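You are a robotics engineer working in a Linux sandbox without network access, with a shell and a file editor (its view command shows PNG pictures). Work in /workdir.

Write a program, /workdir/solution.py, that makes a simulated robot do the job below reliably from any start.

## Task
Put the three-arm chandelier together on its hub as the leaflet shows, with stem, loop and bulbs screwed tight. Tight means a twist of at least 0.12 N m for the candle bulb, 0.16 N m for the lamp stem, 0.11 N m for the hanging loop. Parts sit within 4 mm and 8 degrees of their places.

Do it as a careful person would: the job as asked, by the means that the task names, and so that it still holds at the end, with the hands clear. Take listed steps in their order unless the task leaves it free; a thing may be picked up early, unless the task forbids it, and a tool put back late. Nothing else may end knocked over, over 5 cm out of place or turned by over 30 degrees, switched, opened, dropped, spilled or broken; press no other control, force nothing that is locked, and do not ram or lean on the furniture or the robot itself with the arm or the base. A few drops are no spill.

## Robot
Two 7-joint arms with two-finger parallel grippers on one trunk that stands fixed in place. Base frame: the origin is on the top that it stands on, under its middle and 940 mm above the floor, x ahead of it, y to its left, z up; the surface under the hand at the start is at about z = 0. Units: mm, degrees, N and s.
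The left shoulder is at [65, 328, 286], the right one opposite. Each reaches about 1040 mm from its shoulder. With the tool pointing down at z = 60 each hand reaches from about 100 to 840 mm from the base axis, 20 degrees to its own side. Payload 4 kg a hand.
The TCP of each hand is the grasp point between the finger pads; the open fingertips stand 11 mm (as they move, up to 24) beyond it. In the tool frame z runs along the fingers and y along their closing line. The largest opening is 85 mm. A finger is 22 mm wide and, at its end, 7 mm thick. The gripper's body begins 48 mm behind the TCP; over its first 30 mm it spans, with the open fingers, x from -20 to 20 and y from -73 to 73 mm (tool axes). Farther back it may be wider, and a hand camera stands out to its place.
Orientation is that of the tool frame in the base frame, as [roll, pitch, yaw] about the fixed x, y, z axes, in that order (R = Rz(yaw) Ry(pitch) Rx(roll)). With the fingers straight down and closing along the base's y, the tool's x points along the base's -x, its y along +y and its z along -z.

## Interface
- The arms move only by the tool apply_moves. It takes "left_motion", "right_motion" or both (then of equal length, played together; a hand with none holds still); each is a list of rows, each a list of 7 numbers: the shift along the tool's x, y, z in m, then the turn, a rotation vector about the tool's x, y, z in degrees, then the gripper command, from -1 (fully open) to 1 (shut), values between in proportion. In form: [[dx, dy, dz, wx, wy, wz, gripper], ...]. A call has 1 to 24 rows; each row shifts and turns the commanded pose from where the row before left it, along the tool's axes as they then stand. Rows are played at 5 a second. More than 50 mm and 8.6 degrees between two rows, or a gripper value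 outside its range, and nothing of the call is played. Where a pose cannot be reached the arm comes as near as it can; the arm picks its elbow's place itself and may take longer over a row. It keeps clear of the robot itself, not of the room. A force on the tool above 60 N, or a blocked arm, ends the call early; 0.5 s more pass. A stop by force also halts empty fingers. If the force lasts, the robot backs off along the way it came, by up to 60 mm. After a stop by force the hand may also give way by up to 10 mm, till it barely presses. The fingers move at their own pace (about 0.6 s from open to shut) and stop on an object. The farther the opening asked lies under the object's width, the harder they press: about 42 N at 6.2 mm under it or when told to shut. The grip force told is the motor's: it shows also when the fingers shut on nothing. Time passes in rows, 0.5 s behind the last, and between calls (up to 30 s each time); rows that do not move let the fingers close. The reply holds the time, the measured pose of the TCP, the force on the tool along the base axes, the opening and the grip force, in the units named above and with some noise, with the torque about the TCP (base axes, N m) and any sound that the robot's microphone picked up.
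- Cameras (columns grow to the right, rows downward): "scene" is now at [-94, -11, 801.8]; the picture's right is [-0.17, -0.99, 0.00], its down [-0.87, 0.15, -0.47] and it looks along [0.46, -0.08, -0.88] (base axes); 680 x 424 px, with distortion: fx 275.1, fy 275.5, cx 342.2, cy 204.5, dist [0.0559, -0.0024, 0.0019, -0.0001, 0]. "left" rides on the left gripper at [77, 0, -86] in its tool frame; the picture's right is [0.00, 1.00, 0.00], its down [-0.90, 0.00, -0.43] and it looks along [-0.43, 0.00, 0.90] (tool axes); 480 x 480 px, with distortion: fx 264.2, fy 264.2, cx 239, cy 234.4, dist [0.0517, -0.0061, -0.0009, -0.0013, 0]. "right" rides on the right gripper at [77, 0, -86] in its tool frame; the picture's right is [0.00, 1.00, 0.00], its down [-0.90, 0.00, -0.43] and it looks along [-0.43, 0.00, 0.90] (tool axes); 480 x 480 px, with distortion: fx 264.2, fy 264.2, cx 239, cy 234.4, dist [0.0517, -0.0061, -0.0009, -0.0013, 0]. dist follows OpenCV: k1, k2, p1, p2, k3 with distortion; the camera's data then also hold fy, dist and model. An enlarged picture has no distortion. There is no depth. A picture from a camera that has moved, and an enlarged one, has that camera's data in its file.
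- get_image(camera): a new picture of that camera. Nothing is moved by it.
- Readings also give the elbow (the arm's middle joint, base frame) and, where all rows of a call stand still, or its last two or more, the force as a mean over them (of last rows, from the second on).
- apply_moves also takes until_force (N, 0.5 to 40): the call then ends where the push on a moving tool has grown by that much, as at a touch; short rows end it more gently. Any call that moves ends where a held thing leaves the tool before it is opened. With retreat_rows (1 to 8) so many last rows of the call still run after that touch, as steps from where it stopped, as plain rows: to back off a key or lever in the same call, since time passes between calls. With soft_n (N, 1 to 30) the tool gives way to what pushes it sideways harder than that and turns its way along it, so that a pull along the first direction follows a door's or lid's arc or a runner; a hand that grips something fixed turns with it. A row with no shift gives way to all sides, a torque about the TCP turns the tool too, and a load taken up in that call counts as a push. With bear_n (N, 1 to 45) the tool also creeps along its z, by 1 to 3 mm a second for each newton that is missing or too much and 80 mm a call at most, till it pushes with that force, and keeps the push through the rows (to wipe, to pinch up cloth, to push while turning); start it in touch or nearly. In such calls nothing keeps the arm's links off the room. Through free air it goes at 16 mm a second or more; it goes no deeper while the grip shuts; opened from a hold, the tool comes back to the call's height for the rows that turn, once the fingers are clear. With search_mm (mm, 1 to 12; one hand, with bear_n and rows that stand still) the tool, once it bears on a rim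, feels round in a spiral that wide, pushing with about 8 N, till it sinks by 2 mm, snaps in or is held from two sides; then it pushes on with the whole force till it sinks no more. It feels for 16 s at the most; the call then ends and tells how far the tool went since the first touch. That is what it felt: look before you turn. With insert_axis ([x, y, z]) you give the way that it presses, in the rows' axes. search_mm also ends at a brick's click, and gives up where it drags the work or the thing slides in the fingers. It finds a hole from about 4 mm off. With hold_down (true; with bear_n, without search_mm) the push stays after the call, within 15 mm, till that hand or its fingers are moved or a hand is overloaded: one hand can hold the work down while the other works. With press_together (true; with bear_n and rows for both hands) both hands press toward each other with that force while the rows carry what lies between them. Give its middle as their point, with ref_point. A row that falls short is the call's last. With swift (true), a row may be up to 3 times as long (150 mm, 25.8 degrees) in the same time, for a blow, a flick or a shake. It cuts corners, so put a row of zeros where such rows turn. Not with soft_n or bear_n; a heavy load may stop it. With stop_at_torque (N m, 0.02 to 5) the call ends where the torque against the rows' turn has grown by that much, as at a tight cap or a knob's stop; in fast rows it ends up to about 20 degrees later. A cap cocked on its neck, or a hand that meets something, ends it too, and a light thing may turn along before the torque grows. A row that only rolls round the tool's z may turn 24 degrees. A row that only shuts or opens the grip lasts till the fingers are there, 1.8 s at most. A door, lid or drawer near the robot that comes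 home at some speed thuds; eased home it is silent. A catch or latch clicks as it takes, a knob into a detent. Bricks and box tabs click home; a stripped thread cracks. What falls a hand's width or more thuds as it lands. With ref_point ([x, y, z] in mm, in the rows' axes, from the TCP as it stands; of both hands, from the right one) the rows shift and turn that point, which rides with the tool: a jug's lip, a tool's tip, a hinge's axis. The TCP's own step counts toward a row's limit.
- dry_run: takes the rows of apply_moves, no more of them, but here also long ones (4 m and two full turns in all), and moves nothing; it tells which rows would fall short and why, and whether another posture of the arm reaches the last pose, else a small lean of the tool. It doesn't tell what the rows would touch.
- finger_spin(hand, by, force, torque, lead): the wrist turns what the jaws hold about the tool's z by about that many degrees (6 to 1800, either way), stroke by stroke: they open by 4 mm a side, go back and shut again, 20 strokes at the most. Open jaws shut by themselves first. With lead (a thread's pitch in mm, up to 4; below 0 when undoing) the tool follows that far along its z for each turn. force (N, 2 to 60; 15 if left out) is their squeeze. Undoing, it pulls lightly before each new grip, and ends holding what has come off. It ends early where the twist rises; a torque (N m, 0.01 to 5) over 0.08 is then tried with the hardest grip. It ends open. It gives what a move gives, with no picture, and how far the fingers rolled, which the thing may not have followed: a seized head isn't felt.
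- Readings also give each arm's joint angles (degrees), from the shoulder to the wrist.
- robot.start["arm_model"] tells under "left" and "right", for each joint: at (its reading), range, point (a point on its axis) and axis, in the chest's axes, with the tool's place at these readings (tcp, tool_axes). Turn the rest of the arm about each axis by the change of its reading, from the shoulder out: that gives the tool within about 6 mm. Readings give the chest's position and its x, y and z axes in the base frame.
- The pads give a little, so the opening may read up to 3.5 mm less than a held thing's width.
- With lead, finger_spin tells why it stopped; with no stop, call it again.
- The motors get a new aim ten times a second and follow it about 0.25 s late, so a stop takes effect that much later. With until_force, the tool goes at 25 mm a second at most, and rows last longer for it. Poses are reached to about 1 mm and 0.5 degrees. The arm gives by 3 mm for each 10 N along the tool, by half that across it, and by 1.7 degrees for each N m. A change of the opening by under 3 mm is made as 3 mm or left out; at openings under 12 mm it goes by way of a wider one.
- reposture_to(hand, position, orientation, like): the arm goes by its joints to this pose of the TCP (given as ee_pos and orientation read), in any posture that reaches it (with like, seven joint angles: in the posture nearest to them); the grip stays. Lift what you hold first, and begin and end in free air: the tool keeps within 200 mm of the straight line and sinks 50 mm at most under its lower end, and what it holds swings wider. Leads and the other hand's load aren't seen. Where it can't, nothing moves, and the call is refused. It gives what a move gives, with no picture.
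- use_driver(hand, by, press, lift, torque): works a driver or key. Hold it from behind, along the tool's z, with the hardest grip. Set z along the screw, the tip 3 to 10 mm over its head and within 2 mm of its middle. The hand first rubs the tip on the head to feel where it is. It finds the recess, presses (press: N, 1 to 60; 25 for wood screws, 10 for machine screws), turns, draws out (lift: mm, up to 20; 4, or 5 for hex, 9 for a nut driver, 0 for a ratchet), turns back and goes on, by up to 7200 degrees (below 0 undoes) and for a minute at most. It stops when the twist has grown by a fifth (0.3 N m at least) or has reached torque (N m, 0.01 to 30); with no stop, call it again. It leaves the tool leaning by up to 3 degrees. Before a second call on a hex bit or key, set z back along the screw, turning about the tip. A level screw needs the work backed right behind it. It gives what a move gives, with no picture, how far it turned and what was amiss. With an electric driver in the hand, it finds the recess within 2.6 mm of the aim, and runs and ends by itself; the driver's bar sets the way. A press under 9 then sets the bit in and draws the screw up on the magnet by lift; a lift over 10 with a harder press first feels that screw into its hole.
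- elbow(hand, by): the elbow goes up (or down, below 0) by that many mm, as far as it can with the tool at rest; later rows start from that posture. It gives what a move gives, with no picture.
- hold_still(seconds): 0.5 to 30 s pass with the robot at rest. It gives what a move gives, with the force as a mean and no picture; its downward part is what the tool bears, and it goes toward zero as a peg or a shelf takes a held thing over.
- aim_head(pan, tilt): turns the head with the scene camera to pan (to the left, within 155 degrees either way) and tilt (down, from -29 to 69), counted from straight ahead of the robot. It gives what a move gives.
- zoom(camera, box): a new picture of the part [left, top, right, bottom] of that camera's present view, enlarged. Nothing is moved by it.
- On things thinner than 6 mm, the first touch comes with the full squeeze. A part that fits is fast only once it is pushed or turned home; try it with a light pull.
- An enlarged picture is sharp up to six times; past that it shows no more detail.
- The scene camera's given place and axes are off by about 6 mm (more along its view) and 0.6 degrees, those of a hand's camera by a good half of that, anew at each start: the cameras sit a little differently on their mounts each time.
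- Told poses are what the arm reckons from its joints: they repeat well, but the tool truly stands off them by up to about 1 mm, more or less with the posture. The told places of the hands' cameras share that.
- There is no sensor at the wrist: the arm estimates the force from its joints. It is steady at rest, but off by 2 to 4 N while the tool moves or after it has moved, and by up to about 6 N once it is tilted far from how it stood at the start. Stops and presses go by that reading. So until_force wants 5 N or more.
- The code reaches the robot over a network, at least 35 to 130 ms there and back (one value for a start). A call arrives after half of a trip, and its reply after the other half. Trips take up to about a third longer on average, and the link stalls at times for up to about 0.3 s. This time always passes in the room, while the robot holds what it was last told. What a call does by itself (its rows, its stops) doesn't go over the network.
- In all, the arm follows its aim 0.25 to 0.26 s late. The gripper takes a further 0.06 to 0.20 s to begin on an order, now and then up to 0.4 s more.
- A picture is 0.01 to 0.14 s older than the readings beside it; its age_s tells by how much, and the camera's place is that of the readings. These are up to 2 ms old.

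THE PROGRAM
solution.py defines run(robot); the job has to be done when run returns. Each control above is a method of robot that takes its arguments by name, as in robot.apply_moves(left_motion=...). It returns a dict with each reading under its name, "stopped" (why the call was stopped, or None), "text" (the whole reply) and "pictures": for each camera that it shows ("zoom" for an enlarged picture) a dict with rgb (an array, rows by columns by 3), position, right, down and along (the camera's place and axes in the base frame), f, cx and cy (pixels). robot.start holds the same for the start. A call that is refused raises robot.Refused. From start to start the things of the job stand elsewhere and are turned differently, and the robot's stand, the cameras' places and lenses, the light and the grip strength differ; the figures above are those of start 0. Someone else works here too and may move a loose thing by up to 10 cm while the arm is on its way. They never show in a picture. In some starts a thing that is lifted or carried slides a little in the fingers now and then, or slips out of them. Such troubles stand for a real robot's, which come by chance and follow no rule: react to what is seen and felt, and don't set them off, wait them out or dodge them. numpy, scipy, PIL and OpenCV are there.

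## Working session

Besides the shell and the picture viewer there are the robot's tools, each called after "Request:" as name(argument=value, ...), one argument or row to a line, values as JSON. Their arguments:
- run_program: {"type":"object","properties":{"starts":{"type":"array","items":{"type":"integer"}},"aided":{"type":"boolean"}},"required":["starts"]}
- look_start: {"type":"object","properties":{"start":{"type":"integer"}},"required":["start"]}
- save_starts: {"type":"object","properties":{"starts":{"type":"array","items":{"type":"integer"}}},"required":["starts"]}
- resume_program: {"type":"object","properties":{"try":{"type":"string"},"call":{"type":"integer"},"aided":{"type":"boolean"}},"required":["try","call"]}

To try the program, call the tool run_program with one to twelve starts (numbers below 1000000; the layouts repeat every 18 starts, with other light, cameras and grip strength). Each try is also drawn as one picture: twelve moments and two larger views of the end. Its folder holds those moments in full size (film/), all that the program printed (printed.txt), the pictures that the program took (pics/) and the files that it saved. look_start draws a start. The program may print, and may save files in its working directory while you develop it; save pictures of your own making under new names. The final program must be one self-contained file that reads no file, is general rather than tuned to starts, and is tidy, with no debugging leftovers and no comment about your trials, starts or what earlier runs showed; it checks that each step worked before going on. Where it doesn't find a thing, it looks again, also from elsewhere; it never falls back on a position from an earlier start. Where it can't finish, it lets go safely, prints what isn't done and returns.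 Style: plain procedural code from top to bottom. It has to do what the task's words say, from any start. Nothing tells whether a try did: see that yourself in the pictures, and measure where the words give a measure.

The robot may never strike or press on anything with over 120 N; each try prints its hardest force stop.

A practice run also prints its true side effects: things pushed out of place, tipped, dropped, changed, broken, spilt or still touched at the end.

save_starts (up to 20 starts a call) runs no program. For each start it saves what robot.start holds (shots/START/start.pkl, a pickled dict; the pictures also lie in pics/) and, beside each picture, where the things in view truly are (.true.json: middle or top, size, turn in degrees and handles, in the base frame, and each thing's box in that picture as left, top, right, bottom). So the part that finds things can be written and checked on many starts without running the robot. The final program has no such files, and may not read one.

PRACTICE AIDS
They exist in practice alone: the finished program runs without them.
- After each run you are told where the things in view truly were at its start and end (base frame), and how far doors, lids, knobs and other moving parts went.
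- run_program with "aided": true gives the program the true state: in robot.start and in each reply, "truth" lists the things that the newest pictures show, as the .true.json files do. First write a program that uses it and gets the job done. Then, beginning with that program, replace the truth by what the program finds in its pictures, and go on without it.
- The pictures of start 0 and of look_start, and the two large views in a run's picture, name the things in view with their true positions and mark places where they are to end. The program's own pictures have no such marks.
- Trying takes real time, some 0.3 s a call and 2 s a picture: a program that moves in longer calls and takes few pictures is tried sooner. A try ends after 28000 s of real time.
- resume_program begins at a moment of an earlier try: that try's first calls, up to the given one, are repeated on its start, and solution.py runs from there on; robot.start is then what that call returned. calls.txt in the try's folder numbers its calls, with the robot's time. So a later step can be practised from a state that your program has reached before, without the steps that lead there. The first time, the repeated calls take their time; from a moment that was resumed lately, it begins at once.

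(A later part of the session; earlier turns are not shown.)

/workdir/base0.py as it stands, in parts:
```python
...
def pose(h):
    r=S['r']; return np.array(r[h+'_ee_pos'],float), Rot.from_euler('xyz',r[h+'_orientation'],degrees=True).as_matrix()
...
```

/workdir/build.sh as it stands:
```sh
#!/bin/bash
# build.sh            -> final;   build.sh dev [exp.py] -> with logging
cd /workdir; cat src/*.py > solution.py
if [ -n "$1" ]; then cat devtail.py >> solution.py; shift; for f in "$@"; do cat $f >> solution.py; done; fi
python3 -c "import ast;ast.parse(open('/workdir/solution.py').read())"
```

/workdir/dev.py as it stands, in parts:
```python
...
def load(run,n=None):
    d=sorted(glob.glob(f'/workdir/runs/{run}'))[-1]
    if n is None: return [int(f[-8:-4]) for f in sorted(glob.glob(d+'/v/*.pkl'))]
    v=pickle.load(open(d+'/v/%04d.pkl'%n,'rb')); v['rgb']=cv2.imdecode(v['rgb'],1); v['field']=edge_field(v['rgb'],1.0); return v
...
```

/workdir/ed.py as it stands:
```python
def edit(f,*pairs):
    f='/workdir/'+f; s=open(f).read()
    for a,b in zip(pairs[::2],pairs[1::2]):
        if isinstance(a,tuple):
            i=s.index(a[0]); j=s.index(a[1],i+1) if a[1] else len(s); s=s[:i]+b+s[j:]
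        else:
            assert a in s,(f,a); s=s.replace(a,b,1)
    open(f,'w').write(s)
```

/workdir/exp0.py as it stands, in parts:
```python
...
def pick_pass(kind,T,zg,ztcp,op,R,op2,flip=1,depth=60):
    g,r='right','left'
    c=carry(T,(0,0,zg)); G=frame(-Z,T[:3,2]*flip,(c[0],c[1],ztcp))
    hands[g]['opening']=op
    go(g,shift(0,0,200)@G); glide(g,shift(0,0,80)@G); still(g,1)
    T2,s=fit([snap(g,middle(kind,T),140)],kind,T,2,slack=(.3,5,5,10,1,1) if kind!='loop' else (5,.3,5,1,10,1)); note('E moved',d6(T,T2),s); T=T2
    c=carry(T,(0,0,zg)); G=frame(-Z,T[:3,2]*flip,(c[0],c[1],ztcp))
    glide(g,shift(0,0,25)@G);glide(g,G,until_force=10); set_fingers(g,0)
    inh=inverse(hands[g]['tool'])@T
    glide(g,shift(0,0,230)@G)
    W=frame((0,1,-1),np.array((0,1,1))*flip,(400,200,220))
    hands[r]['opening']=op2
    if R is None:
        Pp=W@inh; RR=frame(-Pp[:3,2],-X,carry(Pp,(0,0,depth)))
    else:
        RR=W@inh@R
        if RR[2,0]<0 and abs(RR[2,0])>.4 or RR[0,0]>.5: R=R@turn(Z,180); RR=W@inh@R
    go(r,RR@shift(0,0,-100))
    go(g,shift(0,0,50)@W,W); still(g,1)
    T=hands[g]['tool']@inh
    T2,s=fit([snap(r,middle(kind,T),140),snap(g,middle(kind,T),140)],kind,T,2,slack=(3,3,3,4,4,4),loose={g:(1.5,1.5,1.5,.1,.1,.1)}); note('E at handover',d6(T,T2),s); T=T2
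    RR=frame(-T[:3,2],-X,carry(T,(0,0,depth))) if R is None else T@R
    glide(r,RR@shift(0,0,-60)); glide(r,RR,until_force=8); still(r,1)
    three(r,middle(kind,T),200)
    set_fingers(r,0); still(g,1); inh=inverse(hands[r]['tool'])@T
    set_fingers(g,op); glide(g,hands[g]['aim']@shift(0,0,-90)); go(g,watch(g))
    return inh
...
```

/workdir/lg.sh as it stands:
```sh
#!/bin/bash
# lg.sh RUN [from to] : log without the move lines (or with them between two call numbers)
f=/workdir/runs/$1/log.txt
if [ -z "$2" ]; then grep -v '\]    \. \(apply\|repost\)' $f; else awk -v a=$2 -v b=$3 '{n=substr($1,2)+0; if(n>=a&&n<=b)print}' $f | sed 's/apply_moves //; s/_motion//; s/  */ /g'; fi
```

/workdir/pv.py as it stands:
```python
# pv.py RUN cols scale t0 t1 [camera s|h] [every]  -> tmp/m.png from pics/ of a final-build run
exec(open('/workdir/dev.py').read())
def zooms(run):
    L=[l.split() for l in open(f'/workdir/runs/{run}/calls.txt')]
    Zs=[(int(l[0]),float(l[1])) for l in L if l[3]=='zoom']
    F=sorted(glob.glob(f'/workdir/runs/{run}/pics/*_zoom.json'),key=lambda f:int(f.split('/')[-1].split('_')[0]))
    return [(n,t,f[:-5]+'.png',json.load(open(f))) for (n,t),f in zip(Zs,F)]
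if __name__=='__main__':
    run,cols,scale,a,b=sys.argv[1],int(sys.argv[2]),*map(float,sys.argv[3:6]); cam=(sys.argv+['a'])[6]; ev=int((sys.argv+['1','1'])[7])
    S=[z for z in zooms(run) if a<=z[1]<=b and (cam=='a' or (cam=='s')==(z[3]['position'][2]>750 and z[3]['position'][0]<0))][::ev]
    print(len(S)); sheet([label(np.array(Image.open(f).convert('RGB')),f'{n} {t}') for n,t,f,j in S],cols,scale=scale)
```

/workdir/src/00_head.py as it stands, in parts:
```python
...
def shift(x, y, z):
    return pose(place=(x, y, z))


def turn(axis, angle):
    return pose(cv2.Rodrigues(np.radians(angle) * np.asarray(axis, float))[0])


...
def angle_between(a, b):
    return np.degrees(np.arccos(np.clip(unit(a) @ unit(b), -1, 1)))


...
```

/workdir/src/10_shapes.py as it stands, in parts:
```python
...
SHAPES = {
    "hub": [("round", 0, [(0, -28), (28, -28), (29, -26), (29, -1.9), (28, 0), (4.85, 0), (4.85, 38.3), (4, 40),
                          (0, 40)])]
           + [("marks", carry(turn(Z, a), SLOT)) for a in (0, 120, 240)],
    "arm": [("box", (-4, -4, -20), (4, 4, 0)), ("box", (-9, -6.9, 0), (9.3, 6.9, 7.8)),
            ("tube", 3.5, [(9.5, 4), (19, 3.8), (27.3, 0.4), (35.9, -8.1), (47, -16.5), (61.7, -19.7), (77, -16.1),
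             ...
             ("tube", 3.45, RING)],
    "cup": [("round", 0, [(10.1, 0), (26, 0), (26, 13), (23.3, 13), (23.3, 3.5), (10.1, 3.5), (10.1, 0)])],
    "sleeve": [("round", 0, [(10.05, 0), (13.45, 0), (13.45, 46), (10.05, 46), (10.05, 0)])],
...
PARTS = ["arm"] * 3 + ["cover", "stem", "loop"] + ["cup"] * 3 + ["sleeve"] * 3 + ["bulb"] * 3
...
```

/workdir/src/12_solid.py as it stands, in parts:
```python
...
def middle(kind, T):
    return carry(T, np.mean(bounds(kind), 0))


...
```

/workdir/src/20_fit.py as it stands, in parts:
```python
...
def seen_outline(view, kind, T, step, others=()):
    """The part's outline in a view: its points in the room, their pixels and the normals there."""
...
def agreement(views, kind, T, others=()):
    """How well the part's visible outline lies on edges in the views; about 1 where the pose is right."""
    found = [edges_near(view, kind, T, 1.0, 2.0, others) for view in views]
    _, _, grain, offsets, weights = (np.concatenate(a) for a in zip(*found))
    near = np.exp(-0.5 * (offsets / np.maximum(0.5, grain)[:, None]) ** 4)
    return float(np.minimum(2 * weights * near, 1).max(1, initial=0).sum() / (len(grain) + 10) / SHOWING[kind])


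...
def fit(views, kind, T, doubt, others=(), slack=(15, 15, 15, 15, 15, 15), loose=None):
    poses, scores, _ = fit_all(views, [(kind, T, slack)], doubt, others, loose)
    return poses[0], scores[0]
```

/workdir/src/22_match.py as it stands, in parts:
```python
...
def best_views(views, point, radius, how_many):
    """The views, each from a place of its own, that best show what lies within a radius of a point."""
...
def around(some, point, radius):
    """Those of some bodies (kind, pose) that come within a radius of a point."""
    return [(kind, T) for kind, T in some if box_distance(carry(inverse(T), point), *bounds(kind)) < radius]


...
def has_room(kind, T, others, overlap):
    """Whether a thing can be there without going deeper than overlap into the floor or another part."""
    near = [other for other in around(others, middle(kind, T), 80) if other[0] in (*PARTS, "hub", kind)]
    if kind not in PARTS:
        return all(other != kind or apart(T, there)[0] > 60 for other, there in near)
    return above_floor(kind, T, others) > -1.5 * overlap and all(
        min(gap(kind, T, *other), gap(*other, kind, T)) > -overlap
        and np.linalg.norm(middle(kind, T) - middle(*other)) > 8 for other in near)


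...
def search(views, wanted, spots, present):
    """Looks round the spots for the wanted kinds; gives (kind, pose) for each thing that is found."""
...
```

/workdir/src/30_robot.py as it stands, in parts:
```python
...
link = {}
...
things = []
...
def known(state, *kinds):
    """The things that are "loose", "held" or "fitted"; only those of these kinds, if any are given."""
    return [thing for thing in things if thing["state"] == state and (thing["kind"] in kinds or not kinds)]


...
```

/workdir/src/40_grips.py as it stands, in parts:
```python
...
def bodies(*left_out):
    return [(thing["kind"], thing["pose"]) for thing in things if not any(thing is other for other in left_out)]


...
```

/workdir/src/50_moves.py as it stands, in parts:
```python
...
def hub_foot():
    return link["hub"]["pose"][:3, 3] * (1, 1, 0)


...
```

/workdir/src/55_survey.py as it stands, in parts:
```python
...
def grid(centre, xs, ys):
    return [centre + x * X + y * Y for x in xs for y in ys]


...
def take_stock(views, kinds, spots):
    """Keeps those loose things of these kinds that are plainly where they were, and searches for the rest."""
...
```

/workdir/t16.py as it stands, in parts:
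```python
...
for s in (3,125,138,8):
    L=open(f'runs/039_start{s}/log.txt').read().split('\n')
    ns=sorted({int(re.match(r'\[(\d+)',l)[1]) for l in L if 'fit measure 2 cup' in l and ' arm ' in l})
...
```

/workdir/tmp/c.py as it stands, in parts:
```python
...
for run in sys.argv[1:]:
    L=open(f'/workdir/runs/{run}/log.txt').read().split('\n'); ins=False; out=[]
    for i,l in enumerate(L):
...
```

View /workdir/tmp/m.png

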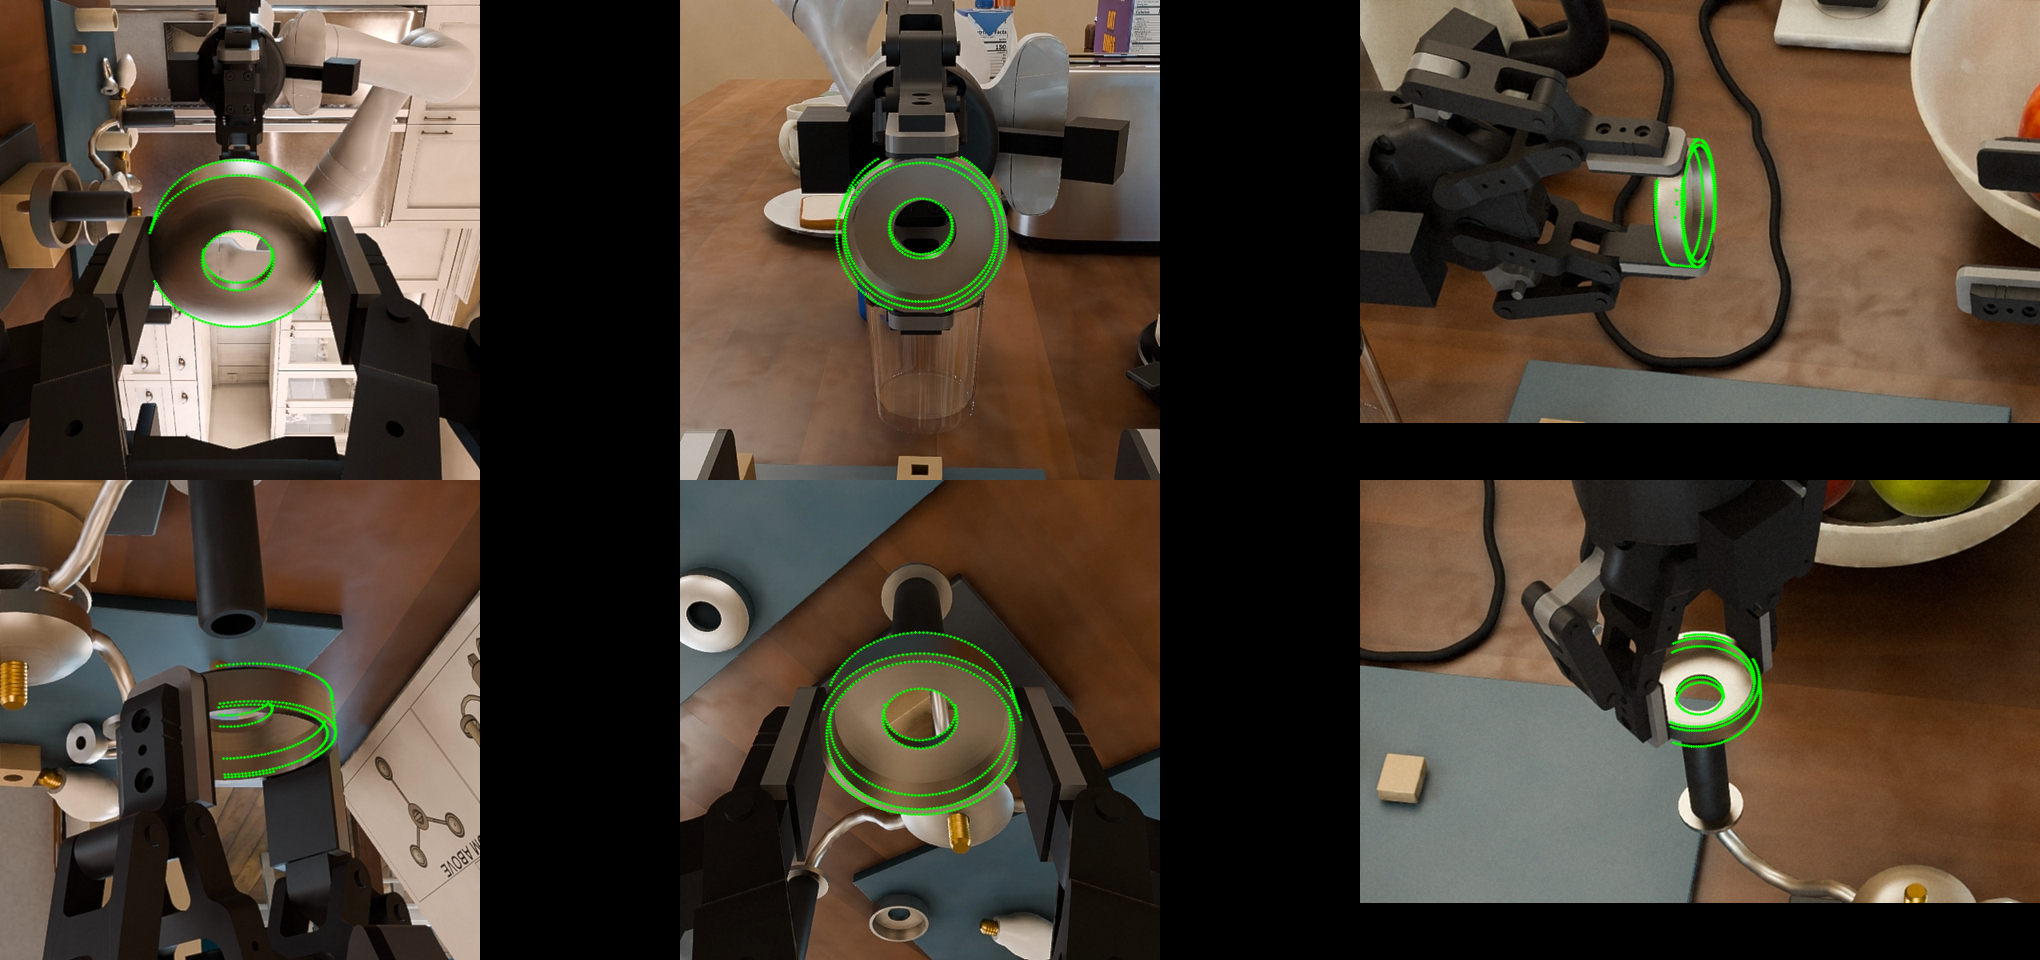

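```bash
cd /workdir && cat > t17.py <<'E'
__name__='x'
exec(open('/workdir/t16.py').read())
close=[]
for s in (3,125,138,8):
    run=f'039_start{s}'; L=open(f'runs/{run}/log.txt').read().split('\n'); N=load(run)
    for l in L:
        if 'fit pick 1.5 cup' in l:
            n=int(re.match(r'\[(\d+)',l)[1]); k=N.index(n); V=[load(run,m) for m in N[k-3:k]]; Th=load(run,n)['state'][1]
            m=np.array(re.search(r'/[\d.]+ \[([^\]]*)\]',l)[1].split(),float)
            p=min([t for t in Th if t['kind']=='cup'],key=lambda t:np.linalg.norm(middle('cup',t['pose'])-m))
            t=min([t for t in V[-1]['truth'] if t['name'].endswith('cup')],key=lambda t:np.linalg.norm(t['centre']-m))
            close.append((V,pose(place=t['centre']-middle('cup',p['pose']))@p['pose'],np.array(t['centre']),t['tilt']>90,around([(t['kind'],t['pose']) for t in Th if t is not p],m,130)))
def tryp(prof):
    SHAPES['cup']=[("round",0,prof+prof[:1])]
    for f in (bounds,voxels,samples,skin): f.cache_clear()
    R=[]
    for k,(V,T,lo,ot,c) in enumerate(data):
        T,s=fit(V,'cup',T,2,ot,(5,)*6,lo); R.append((0 if k<4 else 1,s,(middle('cup',T)-c)@T[:3,2]))
    for V,T,c,fl,ot in close:
        T,s=fit(V,'cup',T,3,ot,(5,)*6); R.append((2 if fl else 3,s,(middle('cup',T)-c)[2]))
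    R=np.array(R); print(prof,'\n    ',' | '.join('%s %.2f %.1f±%.1f'%(nm,R[R[:,0]==g,1].mean(),R[R[:,0]==g,2].mean(),R[R[:,0]==g,2].std()) for g,nm in enumerate(('handover','insert','flipped','upright'))),flush=True)
import ast
for a in sys.argv[1:]: tryp(ast.literal_eval(a))
E
python3 t17.py "[(10.1,0),(26,0),(26,13),(23.3,13),(23.3,3.5),(10.1,3.5)]" "[(10.1,0),(21,0),(26,2),(26,12.5),(23.9,12.5),(23.9,7.5),(15,3.5),(10.1,3.5)]" "[(10.1,0),(21,0),(26,2),(26,13),(23.3,13),(23.3,3.5),(10.1,3.5)]" "[(10.1,0),(18,0),(26,3),(26,13),(23.5,13),(23.5,5.5),(16,3.5),(10.1,3.5)]" "[(10.1,0),(18,0),(26,3),(26,13),(23.8,13),(23,5.5),(16,3.5),(10.1,3.5)]" "[(10.1,0),(20,0),(26,2.5),(26,13),(23.8,13),(22.5,4.5),(16,3.5),(10.1,3.5)]" "[(10.1,0),(20,0),(26,2.5),(26,13),(23.8,13),(22,3.5),(10.1,3.5)]" "[(10.1,0),(25,0),(26,13),(23.3,13),(23.3,3.5),(10.1,3.5)]"
```

```text
[(10.1, 0), (26, 0), (26, 13), (23.3, 13), (23.3, 3.5), (10.1, 3.5)] 
     handover 0.87 0.8±0.3 | insert 0.89 -0.7±0.2 | flipped 1.12 -4.9±0.6 | upright 0.96 -0.2±0.9
[(10.1, 0), (21, 0), (26, 2), (26, 12.5), (23.9, 12.5), (23.9, 7.5), (15, 3.5), (10.1, 3.5)] 
     handover 0.89 1.0±0.3 | insert 0.94 -1.3±0.3 | flipped 1.22 -2.8±0.4 | upright 0.90 -0.8±2.0
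[(10.1, 0), (21, 0), (26, 2), (26, 13), (23.3, 13), (23.3, 3.5), (10.1, 3.5)] 
     handover 0.97 1.4±0.2 | insert 1.02 -0.9±0.2 | flipped 1.22 -3.1±0.4 | upright 0.97 -0.5±0.9
[(10.1, 0), (18, 0), (26, 3), (26, 13), (23.5, 13), (23.5, 5.5), (16, 3.5), (10.1, 3.5)] 
     handover 0.86 0.7±0.3 | insert 0.91 -1.0±0.3 | flipped 1.24 -2.6±0.4 | upright 0.91 -1.0±0.8
[(10.1, 0), (18, 0), (26, 3), (26, 13), (23.8, 13), (23, 5.5), (16, 3.5), (10.1, 3.5)] 
     handover 0.91 0.6±0.3 | insert 0.93 -1.6±0.3 | flipped 1.24 -2.6±0.4 | upright 0.93 -1.4±1.6
[(10.1, 0), (20, 0), (26, 2.5), (26, 13), (23.8, 13), (22.5, 4.5), (16, 3.5), (10.1, 3.5)] 
     handover 0.96 1.0±0.3 | insert 1.02 -1.3±0.3 | flipped 1.23 -2.8±0.4 | upright 0.95 -1.1±1.8
[(10.1, 0), (20, 0), (26, 2.5), (26, 13), (23.8, 13), (22, 3.5), (10.1, 3.5)] 
     handover 0.89 1.0±0.3 | insert 0.94 -1.5±0.3 | flipped 1.23 -2.8±0.4 | upright 0.89 -1.1±2.1
[(10.1, 0), (25, 0), (26, 13), (23.3, 13), (23.3, 3.5), (10.1, 3.5)] 
     handover 0.86 1.2±0.4 | insert 0.98 -0.7±0.3 | flipped 1.07 0.6±0.5 | upright 1.00 -0.4±0.8
```

```bash
cd /workdir && python3 t17.py "[(10.1,0),(21,0),(25.6,1.5),(26,13),(23.3,13),(23.3,3.5),(10.1,3.5)]" "[(10.1,0),(18,0),(25.7,2),(26,13),(23.3,13),(23.3,3.5),(10.1,3.5)]" "[(10.05,0),(18,0),(25.8,2),(25.8,13),(23.3,13),(23.3,3.5),(10.05,3.5)]" "[(10.05,0),(18,0),(25.8,2),(25.8,13),(23.3,13),(23.3,4),(10.05,4)]" "[(10.05,0),(18,0),(25.8,2),(25.8,13),(23,13),(23,4),(10.05,4)]" "[(10.05,0),(18,0),(25.8,2),(25.8,13),(23.3,13),(23.3,4),(10.05,3)]" "[(10.05,0),(18,0),(25.8,1.5),(25.8,12.5),(23.3,12.5),(23.3,3.5),(10.05,3.5)]"
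```

```text
[(10.1, 0), (21, 0), (25.6, 1.5), (26, 13), (23.3, 13), (23.3, 3.5), (10.1, 3.5)] 
     handover 0.96 1.2±0.2 | insert 1.03 -0.8±0.2 | flipped 1.23 -1.1±0.5 | upright 0.99 -0.5±0.9
[(10.1, 0), (18, 0), (25.7, 2), (26, 13), (23.3, 13), (23.3, 3.5), (10.1, 3.5)] 
     handover 0.95 1.1±0.3 | insert 1.02 -0.8±0.2 | flipped 1.24 -1.3±0.5 | upright 0.99 -0.5±0.9
[(10.05, 0), (18, 0), (25.8, 2), (25.8, 13), (23.3, 13), (23.3, 3.5), (10.05, 3.5)] 
     handover 0.96 0.9±0.3 | insert 1.02 -0.6±0.2 | flipped 1.23 -1.8±0.5 | upright 0.97 0.4±1.0
[(10.05, 0), (18, 0), (25.8, 2), (25.8, 13), (23.3, 13), (23.3, 4), (10.05, 4)] 
     handover 0.95 0.8±0.3 | insert 1.02 -0.4±0.3 | flipped 1.22 -1.9±0.5 | upright 0.96 0.6±1.0
[(10.05, 0), (18, 0), (25.8, 2), (25.8, 13), (23, 13), (23, 4), (10.05, 4)] 
     handover 0.94 0.8±0.3 | insert 1.00 0.0±0.3 | flipped 1.22 -1.9±0.5 | upright 0.98 1.3±1.0
[(10.05, 0), (18, 0), (25.8, 2), (25.8, 13), (23.3, 13), (23.3, 4), (10.05, 3)] 
     handover 0.95 1.0±0.3 | insert 0.99 -0.5±0.3 | flipped 1.24 -1.8±0.5 | upright 0.95 0.3±1.0
[(10.05, 0), (18, 0), (25.8, 1.5), (25.8, 12.5), (23.3, 12.5), (23.3, 3.5), (10.05, 3.5)] 
     handover 0.95 0.9±0.3 | insert 1.01 -0.2±0.2 | flipped 1.20 -1.8±0.6 | upright 0.96 0.8±1.0
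```

```bash
cd /workdir && python3 - <<'E'
from ed import edit
edit('src/10_shapes.py','''[(10.1, 0), (26, 0), (26, 13), (23.3, 13), (23.3, 3.5), (10.1, 3.5), (10.1, 0)])],''','''[(10.1, 0), (21, 0), (25.6, 1.5), (25.9, 13), (23.3, 13), (23.3, 3.5), (10.1, 3.5),
                          (10.1, 0)])],''')
E
grep -h 'either_way [0-9.]* c[uo]' runs/03[89]_start*/log.txt | grep -v 'either_way 2 ' | sed 's/\[ */[/g' | awk '$7>0.72' | python3 -c "
import sys,re,numpy as np
n=0
for l in sys.stdin:
    m=re.search(r'err \[([^\]]*)\]',l)
    if not m or np.linalg.norm(np.array(m[1].split(),float))>25: n+=1; print(re.sub(' +',' ',l.strip())[:100]) if n<25 else 0
print(n)"; grep -c 'either_way 4 cup 0.99' runs/038_start125/log.txt; head -30 t10.py
```

```text
[113 134] fit either_way 4 cup 1.00 d0.8/0.9 [139. 98.8 4.3] err [-38. 278.8 -7.7] tilt 15
[113 134] fit either_way 4 cup 0.99 d1.5/0.8 [313.9 -48.8 16. ] err [136.9 131.2 4. ] tilt 15
[292 370] fit either_way 4 cup 0.95 d2.4/5.7 [148.3 106.4 3.7] err [-28.7 286.4 -8.3] tilt 15
[292 370] fit either_way 4 cup 0.94 d2.4/6.2 [148.3 106.4 3.7] err [-28.7 286.4 -8.3] tilt 15
[292 370] fit either_way 4 cup 0.73 d3.5/1.2 [296.6 -36.2 23.6] err [119.6 143.8 11.6] tilt 15
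[1079 1420] fit either_way 4 cup 1.14 d0.3/0.9 [167.3 100.7 5.1] err [-128.7 -22.3 -9.9] tilt 0
[1079 1420] fit either_way 4 cup 0.95 d1.3/4.0 [168.8 91.4 3.9] err [-127.2 -31.6 -11.1] tilt 0
[1079 1420] fit either_way 4 cup 0.79 d3.1/3.2 [137.2 -407.1 -16.3] err [-122.8 -161.1 -31.3] tilt 0
[1079 1420] fit either_way 4 cup 0.75 d7.1/9.4 [294.3 -65.3 14.7] err [117.3 114.7 2.7] tilt 15
[111 130] fit either_way 4 cup 1.00 d1.0/2.4 [194.5 198.8 5.7] err [3.5 336.8 -8.3] tilt 21
[111 130] fit either_way 4 cup 1.02 d0.5/1.3 [194.6 198.9 5.4] err [3.6 336.9 -8.6] tilt 21
[111 130] fit either_way 2.0 cup 0.84 d3.1/6.2 [455.9 -369.6 7.6] err [33.9 -191.6 -7.4] tilt 0
[111 130] fit either_way 4 cup 1.04 d1.1/2.7 [194.4 198.7 5.9] err [3.4 336.7 -8.1] tilt 21
[720 932] fit either_way 4 cup 0.82 d1.5/6.3 [311. 146.9 -1.1] err [87. -25.1 -16.1] tilt 0
[720 932] fit either_way 4 cup 0.77 d2.8/2.0 [314.8 147.5 -2.9] err [90.8 -24.5 -17.9] tilt 0
[1158 1532] fit either_way 4 cup 1.03 d3.9/7.8 [355.7 0. 88.8] err [164.7 138. 74.8] tilt 21
[1158 1532] fit either_way 4 cup 1.03 d6.6/4.4 [355.6 0.1 88.9] err [164.6 138.1 74.9] tilt 21
[1158 1532] fit either_way 4 cup 1.00 d0.0/0.2 [355.2 1.2 89.1] err [131.2 -170.8 74.1] tilt 0
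[113 134] fit either_way 4 cup 0.98 d0.3/0.4 [138.7 98.3 4.4] err [-38.3 278.3 -7.6] tilt 15
[113 134] fit either_way 4 cup 0.82 d3.8/9.2 [145.9 98.5 11.8] err [-31.1 278.5 -0.2] tilt 15
[113 134] fit either_way 4 cup 0.99 d1.5/0.9 [314. -43. 15.7] err [137. 137. 3.7] tilt 15
[113 134] fit either_way 4 cup 1.03 d2.5/5.9 [146.5 105. 6.7] err [-30.5 285. -5.3] tilt 15
[582 720] fit either_way 4 cup 0.92 d0.2/0.8 [441. 116.7 10.3] err [174. -4.3 -4.7] tilt 180
[111 130] fit either_way 4 cup 1.09 d0.7/1.5 [195.4 197.5 7.3] err [4.4 335.5 -6.7] tilt 21
30
1
import sys; sys.path.insert(0,'/workdir')
from pv import *
run='036_start138'
ZL=zooms(run); ZZ={z[0]:z for z in ZL}
def vw(n,cam,tools):
    _,t,f,j=ZZ[n]; rgb=np.array(Image.open(f).convert('RGB'))
    return dict(camera=cam,rgb=rgb,field=edge_field(rgb,1.),f=j['f'],eye=camera_pose(j)@cameras[cam]['correction'],centre=np.array([j['cx'],j['cy']]),hands=tools,limbs=np.zeros((0,3)))
for c in cameras: cameras[c]['correction']=np.eye(4)
H=shift(357,2,82)@turn(Z,178); i=1
for hand in HANDS:
    out,views=OUTWARD[hand],[]
    for z,x,d in ((-Z, X, 240), (-Z, X, 90), (-Z, -out, 90), (-Z, -X, 90), (-Z, -X - out, 240),(-Z - 0.6 * out, -X, 110), (0.5 * X - Z, -out, 110)):
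        views.append(vw(ZL[i][0],hand,[(frame(z,x,H[:3,3])@shift(0,0,-d),85.)])); i+=1
        if len(views)==1:
            for d in (8,4,2): H,s=fit(views,'hub',H,d,slack=(10,10,5,.5,.5,15))
        else:
            for d in (4 if len(views)<4 else 2,.5): H,s=correct_camera(hand,views,[('hub',H,(10,10,10,1,1,5))],d,(4,4,4,.5,.5,.5))
    print(hand,H[:3,3],s,cameras[hand]['correction'][:3,3])
ims=[]
A=[H@turn(Z,120*k)@shift(19,0,.8) for k in range(3)]
for n in (455,459,463,467,471,475,499):
    p=np.array(ZZ[n][3]['position']); L=frame(-Z,(p-H[:3,3])*(1,1,0),p)@shift(-77,0,86)
    V=[vw(n+k,c,[(L,57.)]) for k,c in enumerate(('left','right'))]
    K=pose(place=L[:3,3]-21*Z)
    for d in (3,1):
        fam=[('cover',K,(5,)*6),('hub',H,(4,4,1,1,1,3))]+[('arm',T,(2,2,1,1,1,2)) for T in A]
        P,S,cc=fit_all(V,fam,d,loose={'right':(2,2,2,.1,.1,.1)})
        K,H,*A=P
    print(n,'tool',L[:3,3],'cover',K[:3,3],rpy(K)[:2],'in hub',(inverse(H)@K)[:3,3],'hub',H[:3,3],np.round(S,2),np.array([(inverse(H)@T)[2,3] for T in A]),cc['right'][:3,3])
    if n==467: ims+=[draw(v,list(zip([f[0] for f in fam],P))[:2]) for v in V[:2]]
```

```bash
cd /workdir && cat > t18.py <<'E'
exec(open('/workdir/dev.py').read())
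import re
def survey_views(run,end):
    N=[n for n in load(run) if n<=end][-22:]
    V=[load(run,n) for n in N]
    return [v for v in V if v['camera']=='scene' or v['f']>270]
def after(run,end):
    n=[n for n in load(run) if n>end][0]; H,Th,C=load(run,n)['state']; return Th,C
if __name__=='__main__':
    run='038_start125'; V=survey_views(run,113); Th,C=after(run,113); print(len(V))
    for v in V:
        if v['camera']=='scene': v['eye']=v['eye']@C['scene']['correction']
    things[:]=Th
    T=shift(313.9,-48.8,22.5)@turn(X,180); B=best_views(V,middle('cup',T),35,4); O=around(bodies(),middle('cup',T),90)
    print([(k,P[:3,3]) for k,P in O],[v['n'] for v in B],agreement(B,'cup',T,O),[len(seen_outline(v,'cup',T,2,O)[0]) for v in B])
E
python3 t18.py; grep -n -B2 -A2 'either_way 4 cup 0.99' runs/038_start125/log.txt | cut -c1-150
```

```text
22
[('hub', array([306.48, -48.81,  81.93])), ('jig', array([304.69, -48.37,  -0.69])), ('arm', array([216.6 ,  76.13,  18.46]))] [109, 67, 93, 70] 0.7177033492822966 [0, 4, 4, 4]
95-[113 134]   fit either_way 4 cup 0.63 d6.7/21.3 [145.4  98.7  16.1] err [-31.6 278.7   4.1] tilt 15
96-[113 134]   fit either_way 4 cup 0.82 d4.9/8.9 [ 176.3 -183.     7.4] err [-0.7 -3.  -4.6] tilt 15
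97:[113 134]   fit either_way 4 cup 0.99 d1.5/0.8 [313.9 -48.8  16. ] err [136.9 131.2   4. ] tilt 15
98-[113 134]   fit either_way 4 cup 0.39 d5.6/11.3 [ 336.3 -406.7   12.6] err [-136.7  -49.7   -2.4] tilt 0
99-[113 134] THING hub fitted [307. -49.  88.] 
```

```bash
cd /workdir && python3 - <<'E'
from ed import edit
edit('src/22_match.py','''if other[0] in (*PARTS, "hub", kind)]''','''if other[0] in (*PARTS, "hub", "jig", kind)]''')
E
./lg.sh 039_start8 908 922 | grep -v 'THING\|either' | cut -c1-420
```

```text
[908 1131] fit take_stock 3 trim board 1.28 d0.3/0.1 [ 347.1 -361.5 12.6] 
[908 1131] fit take_stock 1.5 trim board 1.27 d0.1/0.0 [ 347.1 -361.5 12.5] 
[908 1131] fit take_stock 3 arm board 1.15 d0.3/0.0 [367. 150.1 19.8] 
[908 1131] fit take_stock 1.5 arm board 1.15 d0.1/0.0 [367. 150.1 19.7] 
[908 1131] fit take_stock 3 beaker 1.08 d5.2/0.0 [465. 506.6 103.1] 
[908 1131] fit take_stock 1.5 beaker 1.08 d1.1/0.0 [465.1 506. 104. ] 
[908 1131] fit take_stock 3 beaker 0.93 d1.0/0.6 [481.7 358.6 90.4] 
[908 1131] fit take_stock 1.5 beaker 0.93 d0.2/0.6 [481.7 358.6 90.3] 
[908 1131] fit take_stock 3 leaflet 1.02 d0.5/0.0 [ 622. -351.1 75.3] 
[908 1131] fit take_stock 1.5 leaflet 1.02 d0.0/0.0 [ 622. -351.1 75.4] 
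[908 1131] fit take_stock 3 bowl 1.14 d0.2/0.3 [717.8 -49.6 93.7] 
[908 1131] fit take_stock 1.5 bowl 1.14 d0.1/0.1 [717.8 -49.6 93.7] 
[908 1131] fit take_stock 3 sleeve 1.09 d0.1/0.0 [ 525.5 -288.7 31.7] err [-0.5 0.3 -0.3] tilt 0
[908 1131] fit take_stock 1.5 sleeve 1.09 d0.0/0.0 [ 525.5 -288.7 31.8] err [-0.5 0.3 -0.2] tilt 0
[908 1131] fit take_stock 3 bulb 1.12 d0.4/0.2 [ 303.6 -384.6 26.5] err [-0.4 0.4 0.5] tilt 90
[908 1131] fit take_stock 1.5 bulb 1.12 d0.0/0.0 [ 303.6 -384.6 26.5] err [-0.4 0.4 0.5] tilt 90
[908 1131] fit take_stock 3 sleeve 1.10 d0.2/0.1 [ 241.3 -353.5 31.6] err [ 0.3 0.5 -0.4] tilt 0
[908 1131] fit take_stock 1.5 sleeve 1.10 d0.0/0.0 [ 241.3 -353.5 31.6] err [ 0.3 0.5 -0.4] tilt 0
[908 1131] fit take_stock 3 bulb 1.14 d0.7/0.8 [ 429.2 -513.6 18. ] err [0.2 1.4 1. ] tilt 90
[908 1131] fit take_stock 1.5 bulb 1.14 d0.0/0.0 [ 429.2 -513.6 18. ] err [0.2 1.4 1. ] tilt 90
[908 1131] fit take_stock 3 sleeve 1.08 d0.5/0.1 [ 342. -493.4 22.7] err [-0. 0.6 -0.3] tilt 0
[908 1131] fit take_stock 1.5 sleeve 1.08 d0.0/0.0 [ 342. -493.4 22.7] err [-0. 0.6 -0.3] tilt 0
[908 1131] fit take_stock 3 bulb 0.94 d0.8/0.1 [ 148.2 -400.6 18.8] err [0.2 0.4 0.8] tilt 97
[908 1131] fit take_stock 1.5 bulb 0.94 d0.0/0.0 [ 148.2 -400.6 18.8] err [0.2 0.4 0.8] tilt 97
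[908 1131] fit take_stock 3 stem 1.18 d0.7/0.2 [ 513.9 -450.1 24.4] err [-0.1 0.9 -0.6] tilt 90
[908 1131] fit take_stock 1.5 stem 1.18 d0.0/0.0 [ 513.9 -450.1 24.4] err [-0.1 0.9 -0.6] tilt 90
[908 1131] fit take_stock 3 loop 0.90 d1.0/1.5 [ 545.1 -387.4 11.8] err [-0.9 -0.4 -0.2] tilt 113
[908 1131] fit take_stock 1.5 loop 0.90 d0.0/0.0 [ 545.1 -387.4 11.8] err [-0.9 -0.4 -0.2] tilt 113
[908 1131] > pick cpu 186
[908 1131] > choose_pick cpu 186
[909 1131] . dry left hand would fall short: row 5, 6, 7 (row 5: the arm would meet the robot's body; short by 54.0 mm and 21.0 degrees; another posture of the arm reaches the last pose)
[910 1131] PLAN cup left cost 5.0 lean 2 slant 180 tip [-0. 0. 11.] w 52 66 at [219. 49. 32.]
[912 1145] . l {'left': 24} [183.6 184.9 294.6] F [1.2 1. 0.7] M [-0.09 0.16 0.36] w 66.3 g 0.1 j7 -171.9 
[913 1146] . l {'left': 4} [180.5 180.4 293.4] F [-0.8 0.3 0.9] M [-0.11 0.09 0.03] w 66.3 g 0.1 j7 -175.4 ["left hand out of reach, approached as far as the arm can: row 1 (row 1: the arm would meet the robot's body; short by 11.0 mm and 5.0 degrees)"]
[913 1146] TROUBLE the left arm did not arrive: it fell short
[913 1146] > add_part cup cpu 187
[913 1146] > pick cpu 187
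[913 1146] > choose_pick cpu 187
[914 1146] PLAN cup left cost 5.0 lean 2 slant 180 tip [-0. 0. 11.] w 52 66 at [219. 49. 32.]
[916 1152] . l {'left': 24} [177.2 175.5 291.6] F [1.1 0.2 0.2] M [0.09 0.27 0.34] w 66.3 g 0.0 j7 -40.0 
[917 1158] . l {'left': 23} [175.3 170.8 289.8] F [ 1.3 -1.4 0.2] M [0.25 0.42 0.17] w 66.3 g 0.1 j7 107.5 
[921 1161] . l {'left': 10} [214.5 46.9 151.3] F [ 0.7 -0.7 0.3] M [0.08 0.08 0.16] w 66.3 g 0.1 j7 91.5 
[922 1161] fit look_closely 3 arm board 1.10 d0.3/0.0 [367.1 149.9 19.7] 
[922 1161] fit look_closely 3 cup 1.05 d6.5/4.1 [219.8 49.3 9.5] err [ 0.8 -0.7 -5.5] tilt 180
[922 1161] > choose_pick cpu 188
```

```bash
cd /workdir && cat > t19.py <<'E'
__name__='x'
exec(open('/workdir/t18.py').read())
jobs=[]
for run in [f'039_start{s}' for s in (3,8,125,138)]+[f'035_start{s}' for s in range(14,17)]+[d.split('/')[-1] for d in sorted(glob.glob('runs/031_start*'))]:
    L=open(f'runs/{run}/log.txt').read().split('\n')
    ends=sorted({int(re.match(r'\[(\d+)',l)[1]) for l in L if 'THING hub' in l})
    jobs+=[(run,e) for e in (ends if run<'04' and run>'039' else ends[:1])]
for run,end in jobs[int(sys.argv[1])::2]:
    V=[load(run,n) for n in [n for n in load(run) if n<=end][-22:]]
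    Th,C=after(run,end); first=end<130
    for v in V:
        if v['camera']=='scene' and first: v['eye']=v['eye']@C['scene']['correction']
    tr={tuple(t['centre']):t for v in V for t in v['truth'] or [] if t['name'].endswith(('cup','cover'))}
    V=[v for k,v in enumerate(V) if k not in (6,7,14,15)]
    things[:]=[t for t in Th if not(t['kind'] in('cup','cover') and t['state']!='fitted')]; link.update(hub=known('fitted','hub')[0])
    take_stock(V,['cup']*3+['cover'],grid(hub_foot(),range(-240,241,120),range(-420,421,120)))
    out=[]
    for p in known('loose','cup','cover'):
        m=middle(p['kind'],p['pose']); t=min(tr.values(),key=lambda t:np.linalg.norm(m-t['centre'])) if tr else dict(centre=m,tilt=-1,name='')
        out.append('%s%s e%.1f t%.0f/%d'%(p['kind'][:3],'' if t['name'].endswith(p['kind']) else '??',np.linalg.norm(m-t['centre']),angle_between(p['pose'][:3,2],Z),t['tilt']))
    print(run,end,'missing',4-sum(t['kind'] in('cup','cover') for t in things),' | '.join(out),flush=True)
E
export OMP_NUM_THREADS=1 OPENBLAS_NUM_THREADS=1; (python3 t19.py 0 > tmp/a.txt & python3 t19.py 1 > tmp/b.txt; wait); sort tmp/a.txt tmp/b.txt
```

```text
031_start18 112 missing 0 cup e0.9 t15/15 | cup e0.8 t0/0 | cup e1.3 t15/15 | cov e1.5 t0/0
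031_start20 112 missing 0 cov e1.0 t1/0 | cup e1.2 t1/0 | cup e0.9 t0/0 | cup e1.8 t13/13
031_start21 112 missing 0 cov e1.7 t0/0 | cup e1.0 t0/0 | cup e1.5 t1/0 | cup e0.3 t0/0
031_start23 112 missing 0 cov e1.6 t0/0 | cup e1.5 t18/18 | cup e0.7 t0/0 | cup e1.0 t1/0
031_start27 114 missing 0 cov e1.0 t2/0 | cup e0.3 t0/0 | cup e0.6 t1/0 | cup e1.1 t0/0
031_start29 112 missing 0 cup e0.9 t0/0 | cup e0.9 t0/0 | cov e0.8 t13/13 | cup e0.9 t0/0
031_start30 111 missing 0 cov e0.7 t0/0 | cup e0.3 t1/0 | cup e0.6 t0/0 | cup e0.9 t20/21
031_start31 112 missing 0 cup e0.8 t15/15 | cup e0.8 t1/0 | cov e1.2 t18/17 | cup e0.9 t0/0
035_start14 111 missing 0 cup e0.3 t1/0 | cov e1.1 t13/14 | cup e0.5 t1/0 | cup e0.8 t17/17
035_start15 115 missing 0 cup e1.6 t1/0 | cup e1.6 t1/0 | cup e1.3 t1/0 | cov e0.6 t0/0
035_start16 111 missing 0 cov e1.8 t0/0 | cup e1.1 t0/0 | cup e1.3 t1/0 | cup e1.8 t15/16
039_start125 113 missing 0 cov e2.1 t1/0 | cup e1.2 t14/15 | cup e1.3 t1/0 | cup e1.5 t1/0
039_start125 474 missing 0 cup e0.8 t14/15 | cup e2.3 t176/180 | cup e0.6 t1/0 | cov e1.9 t1/0
039_start125 582 missing 0 cov e1.1 t179/180 | cup e1.2 t14/15 | cup e2.7 t176/180 | cup e1.9 t0/0
039_start138 111 missing 0 cup e0.6 t0/0 | cup e0.3 t1/0 | cov e1.0 t0/0 | cup e1.6 t21/21
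039_start138 462 missing 0 cov e1.3 t0/0 | cup e1.4 t21/21 | cup e1.9 t178/180 | cup e0.6 t0/0
039_start138 580 missing 0 cov e0.9 t180/180 | cup e0.7 t1/0 | cup e1.2 t20/21 | cup e2.5 t178/180
039_start3 112 missing 0 cov e1.0 t0/0 | cup e0.8 t0/0 | cup e1.0 t0/0 | cup e1.4 t1/0
039_start3 450 missing 0 cup e1.2 t0/0 | cov e1.0 t0/0 | cup e0.4 t0/0 | cup e1.5 t178/180
039_start3 561 missing 0 cov e0.8 t179/180 | cup e0.6 t0/0 | cup e0.9 t0/0 | cup e2.3 t178/180
039_start8 115 missing 0 cup e0.8 t0/0 | cup e1.1 t0/0 | cup e1.4 t0/0 | cov e0.7 t0/0
039_start8 425 missing 0 cup e1.1 t0/0 | cup e0.8 t0/0 | cov e0.7 t0/0 | cup e1.5 t177/180
039_start8 532 missing 1 cov e1.0 t179/180 | cup e1.4 t0/0 | cup e0.9 t0/0
039_start8 609 missing 1 cov e0.4 t179/180 | cup e1.2 t0/0 | cup e0.7 t0/0
039_start8 849 missing 0 cup e1.7 t177/180
039_start8 908 missing 0 cup e1.6 t177/180
```

```bash
cd /workdir && ./build.sh && cat > tidy.py <<'E'
import ast,re,collections
s=open('/workdir/solution.py').read(); t=ast.parse(s)
uses=collections.Counter(n.id for n in ast.walk(t) if isinstance(n,ast.Name) and isinstance(n.ctx,ast.Load))
defs=[n.name for n in t.body if isinstance(n,(ast.FunctionDef,ast.ClassDef))]+[x.id for n in t.body if isinstance(n,ast.Assign) for g in n.targets for x in ast.walk(g) if isinstance(x,ast.Name)]+[(a.asname or a.name) for n in t.body if isinstance(n,(ast.Import,ast.ImportFrom)) for a in n.names]
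print('unused',[d for d in defs if not uses[d]],'twice',[d for d,c in collections.Counter(defs).items() if c>1])
print('long',[k+1 for k,l in enumerate(s.split('\n')) if len(l)>120],'lines',s.count('\n'),re.findall(r'open\(|pickle|truth|note\(',s))
E
python3 tidy.py; cp solution.py keep/final_v3.py; rm -rf keep/src_v3; cp -r src keep/src_v3; df -h /workdir | tail -1
```

```text
unused ['run'] twice []
long [] lines 1801 []
/dev/vda        252G  6.8G   75G   9% /
```

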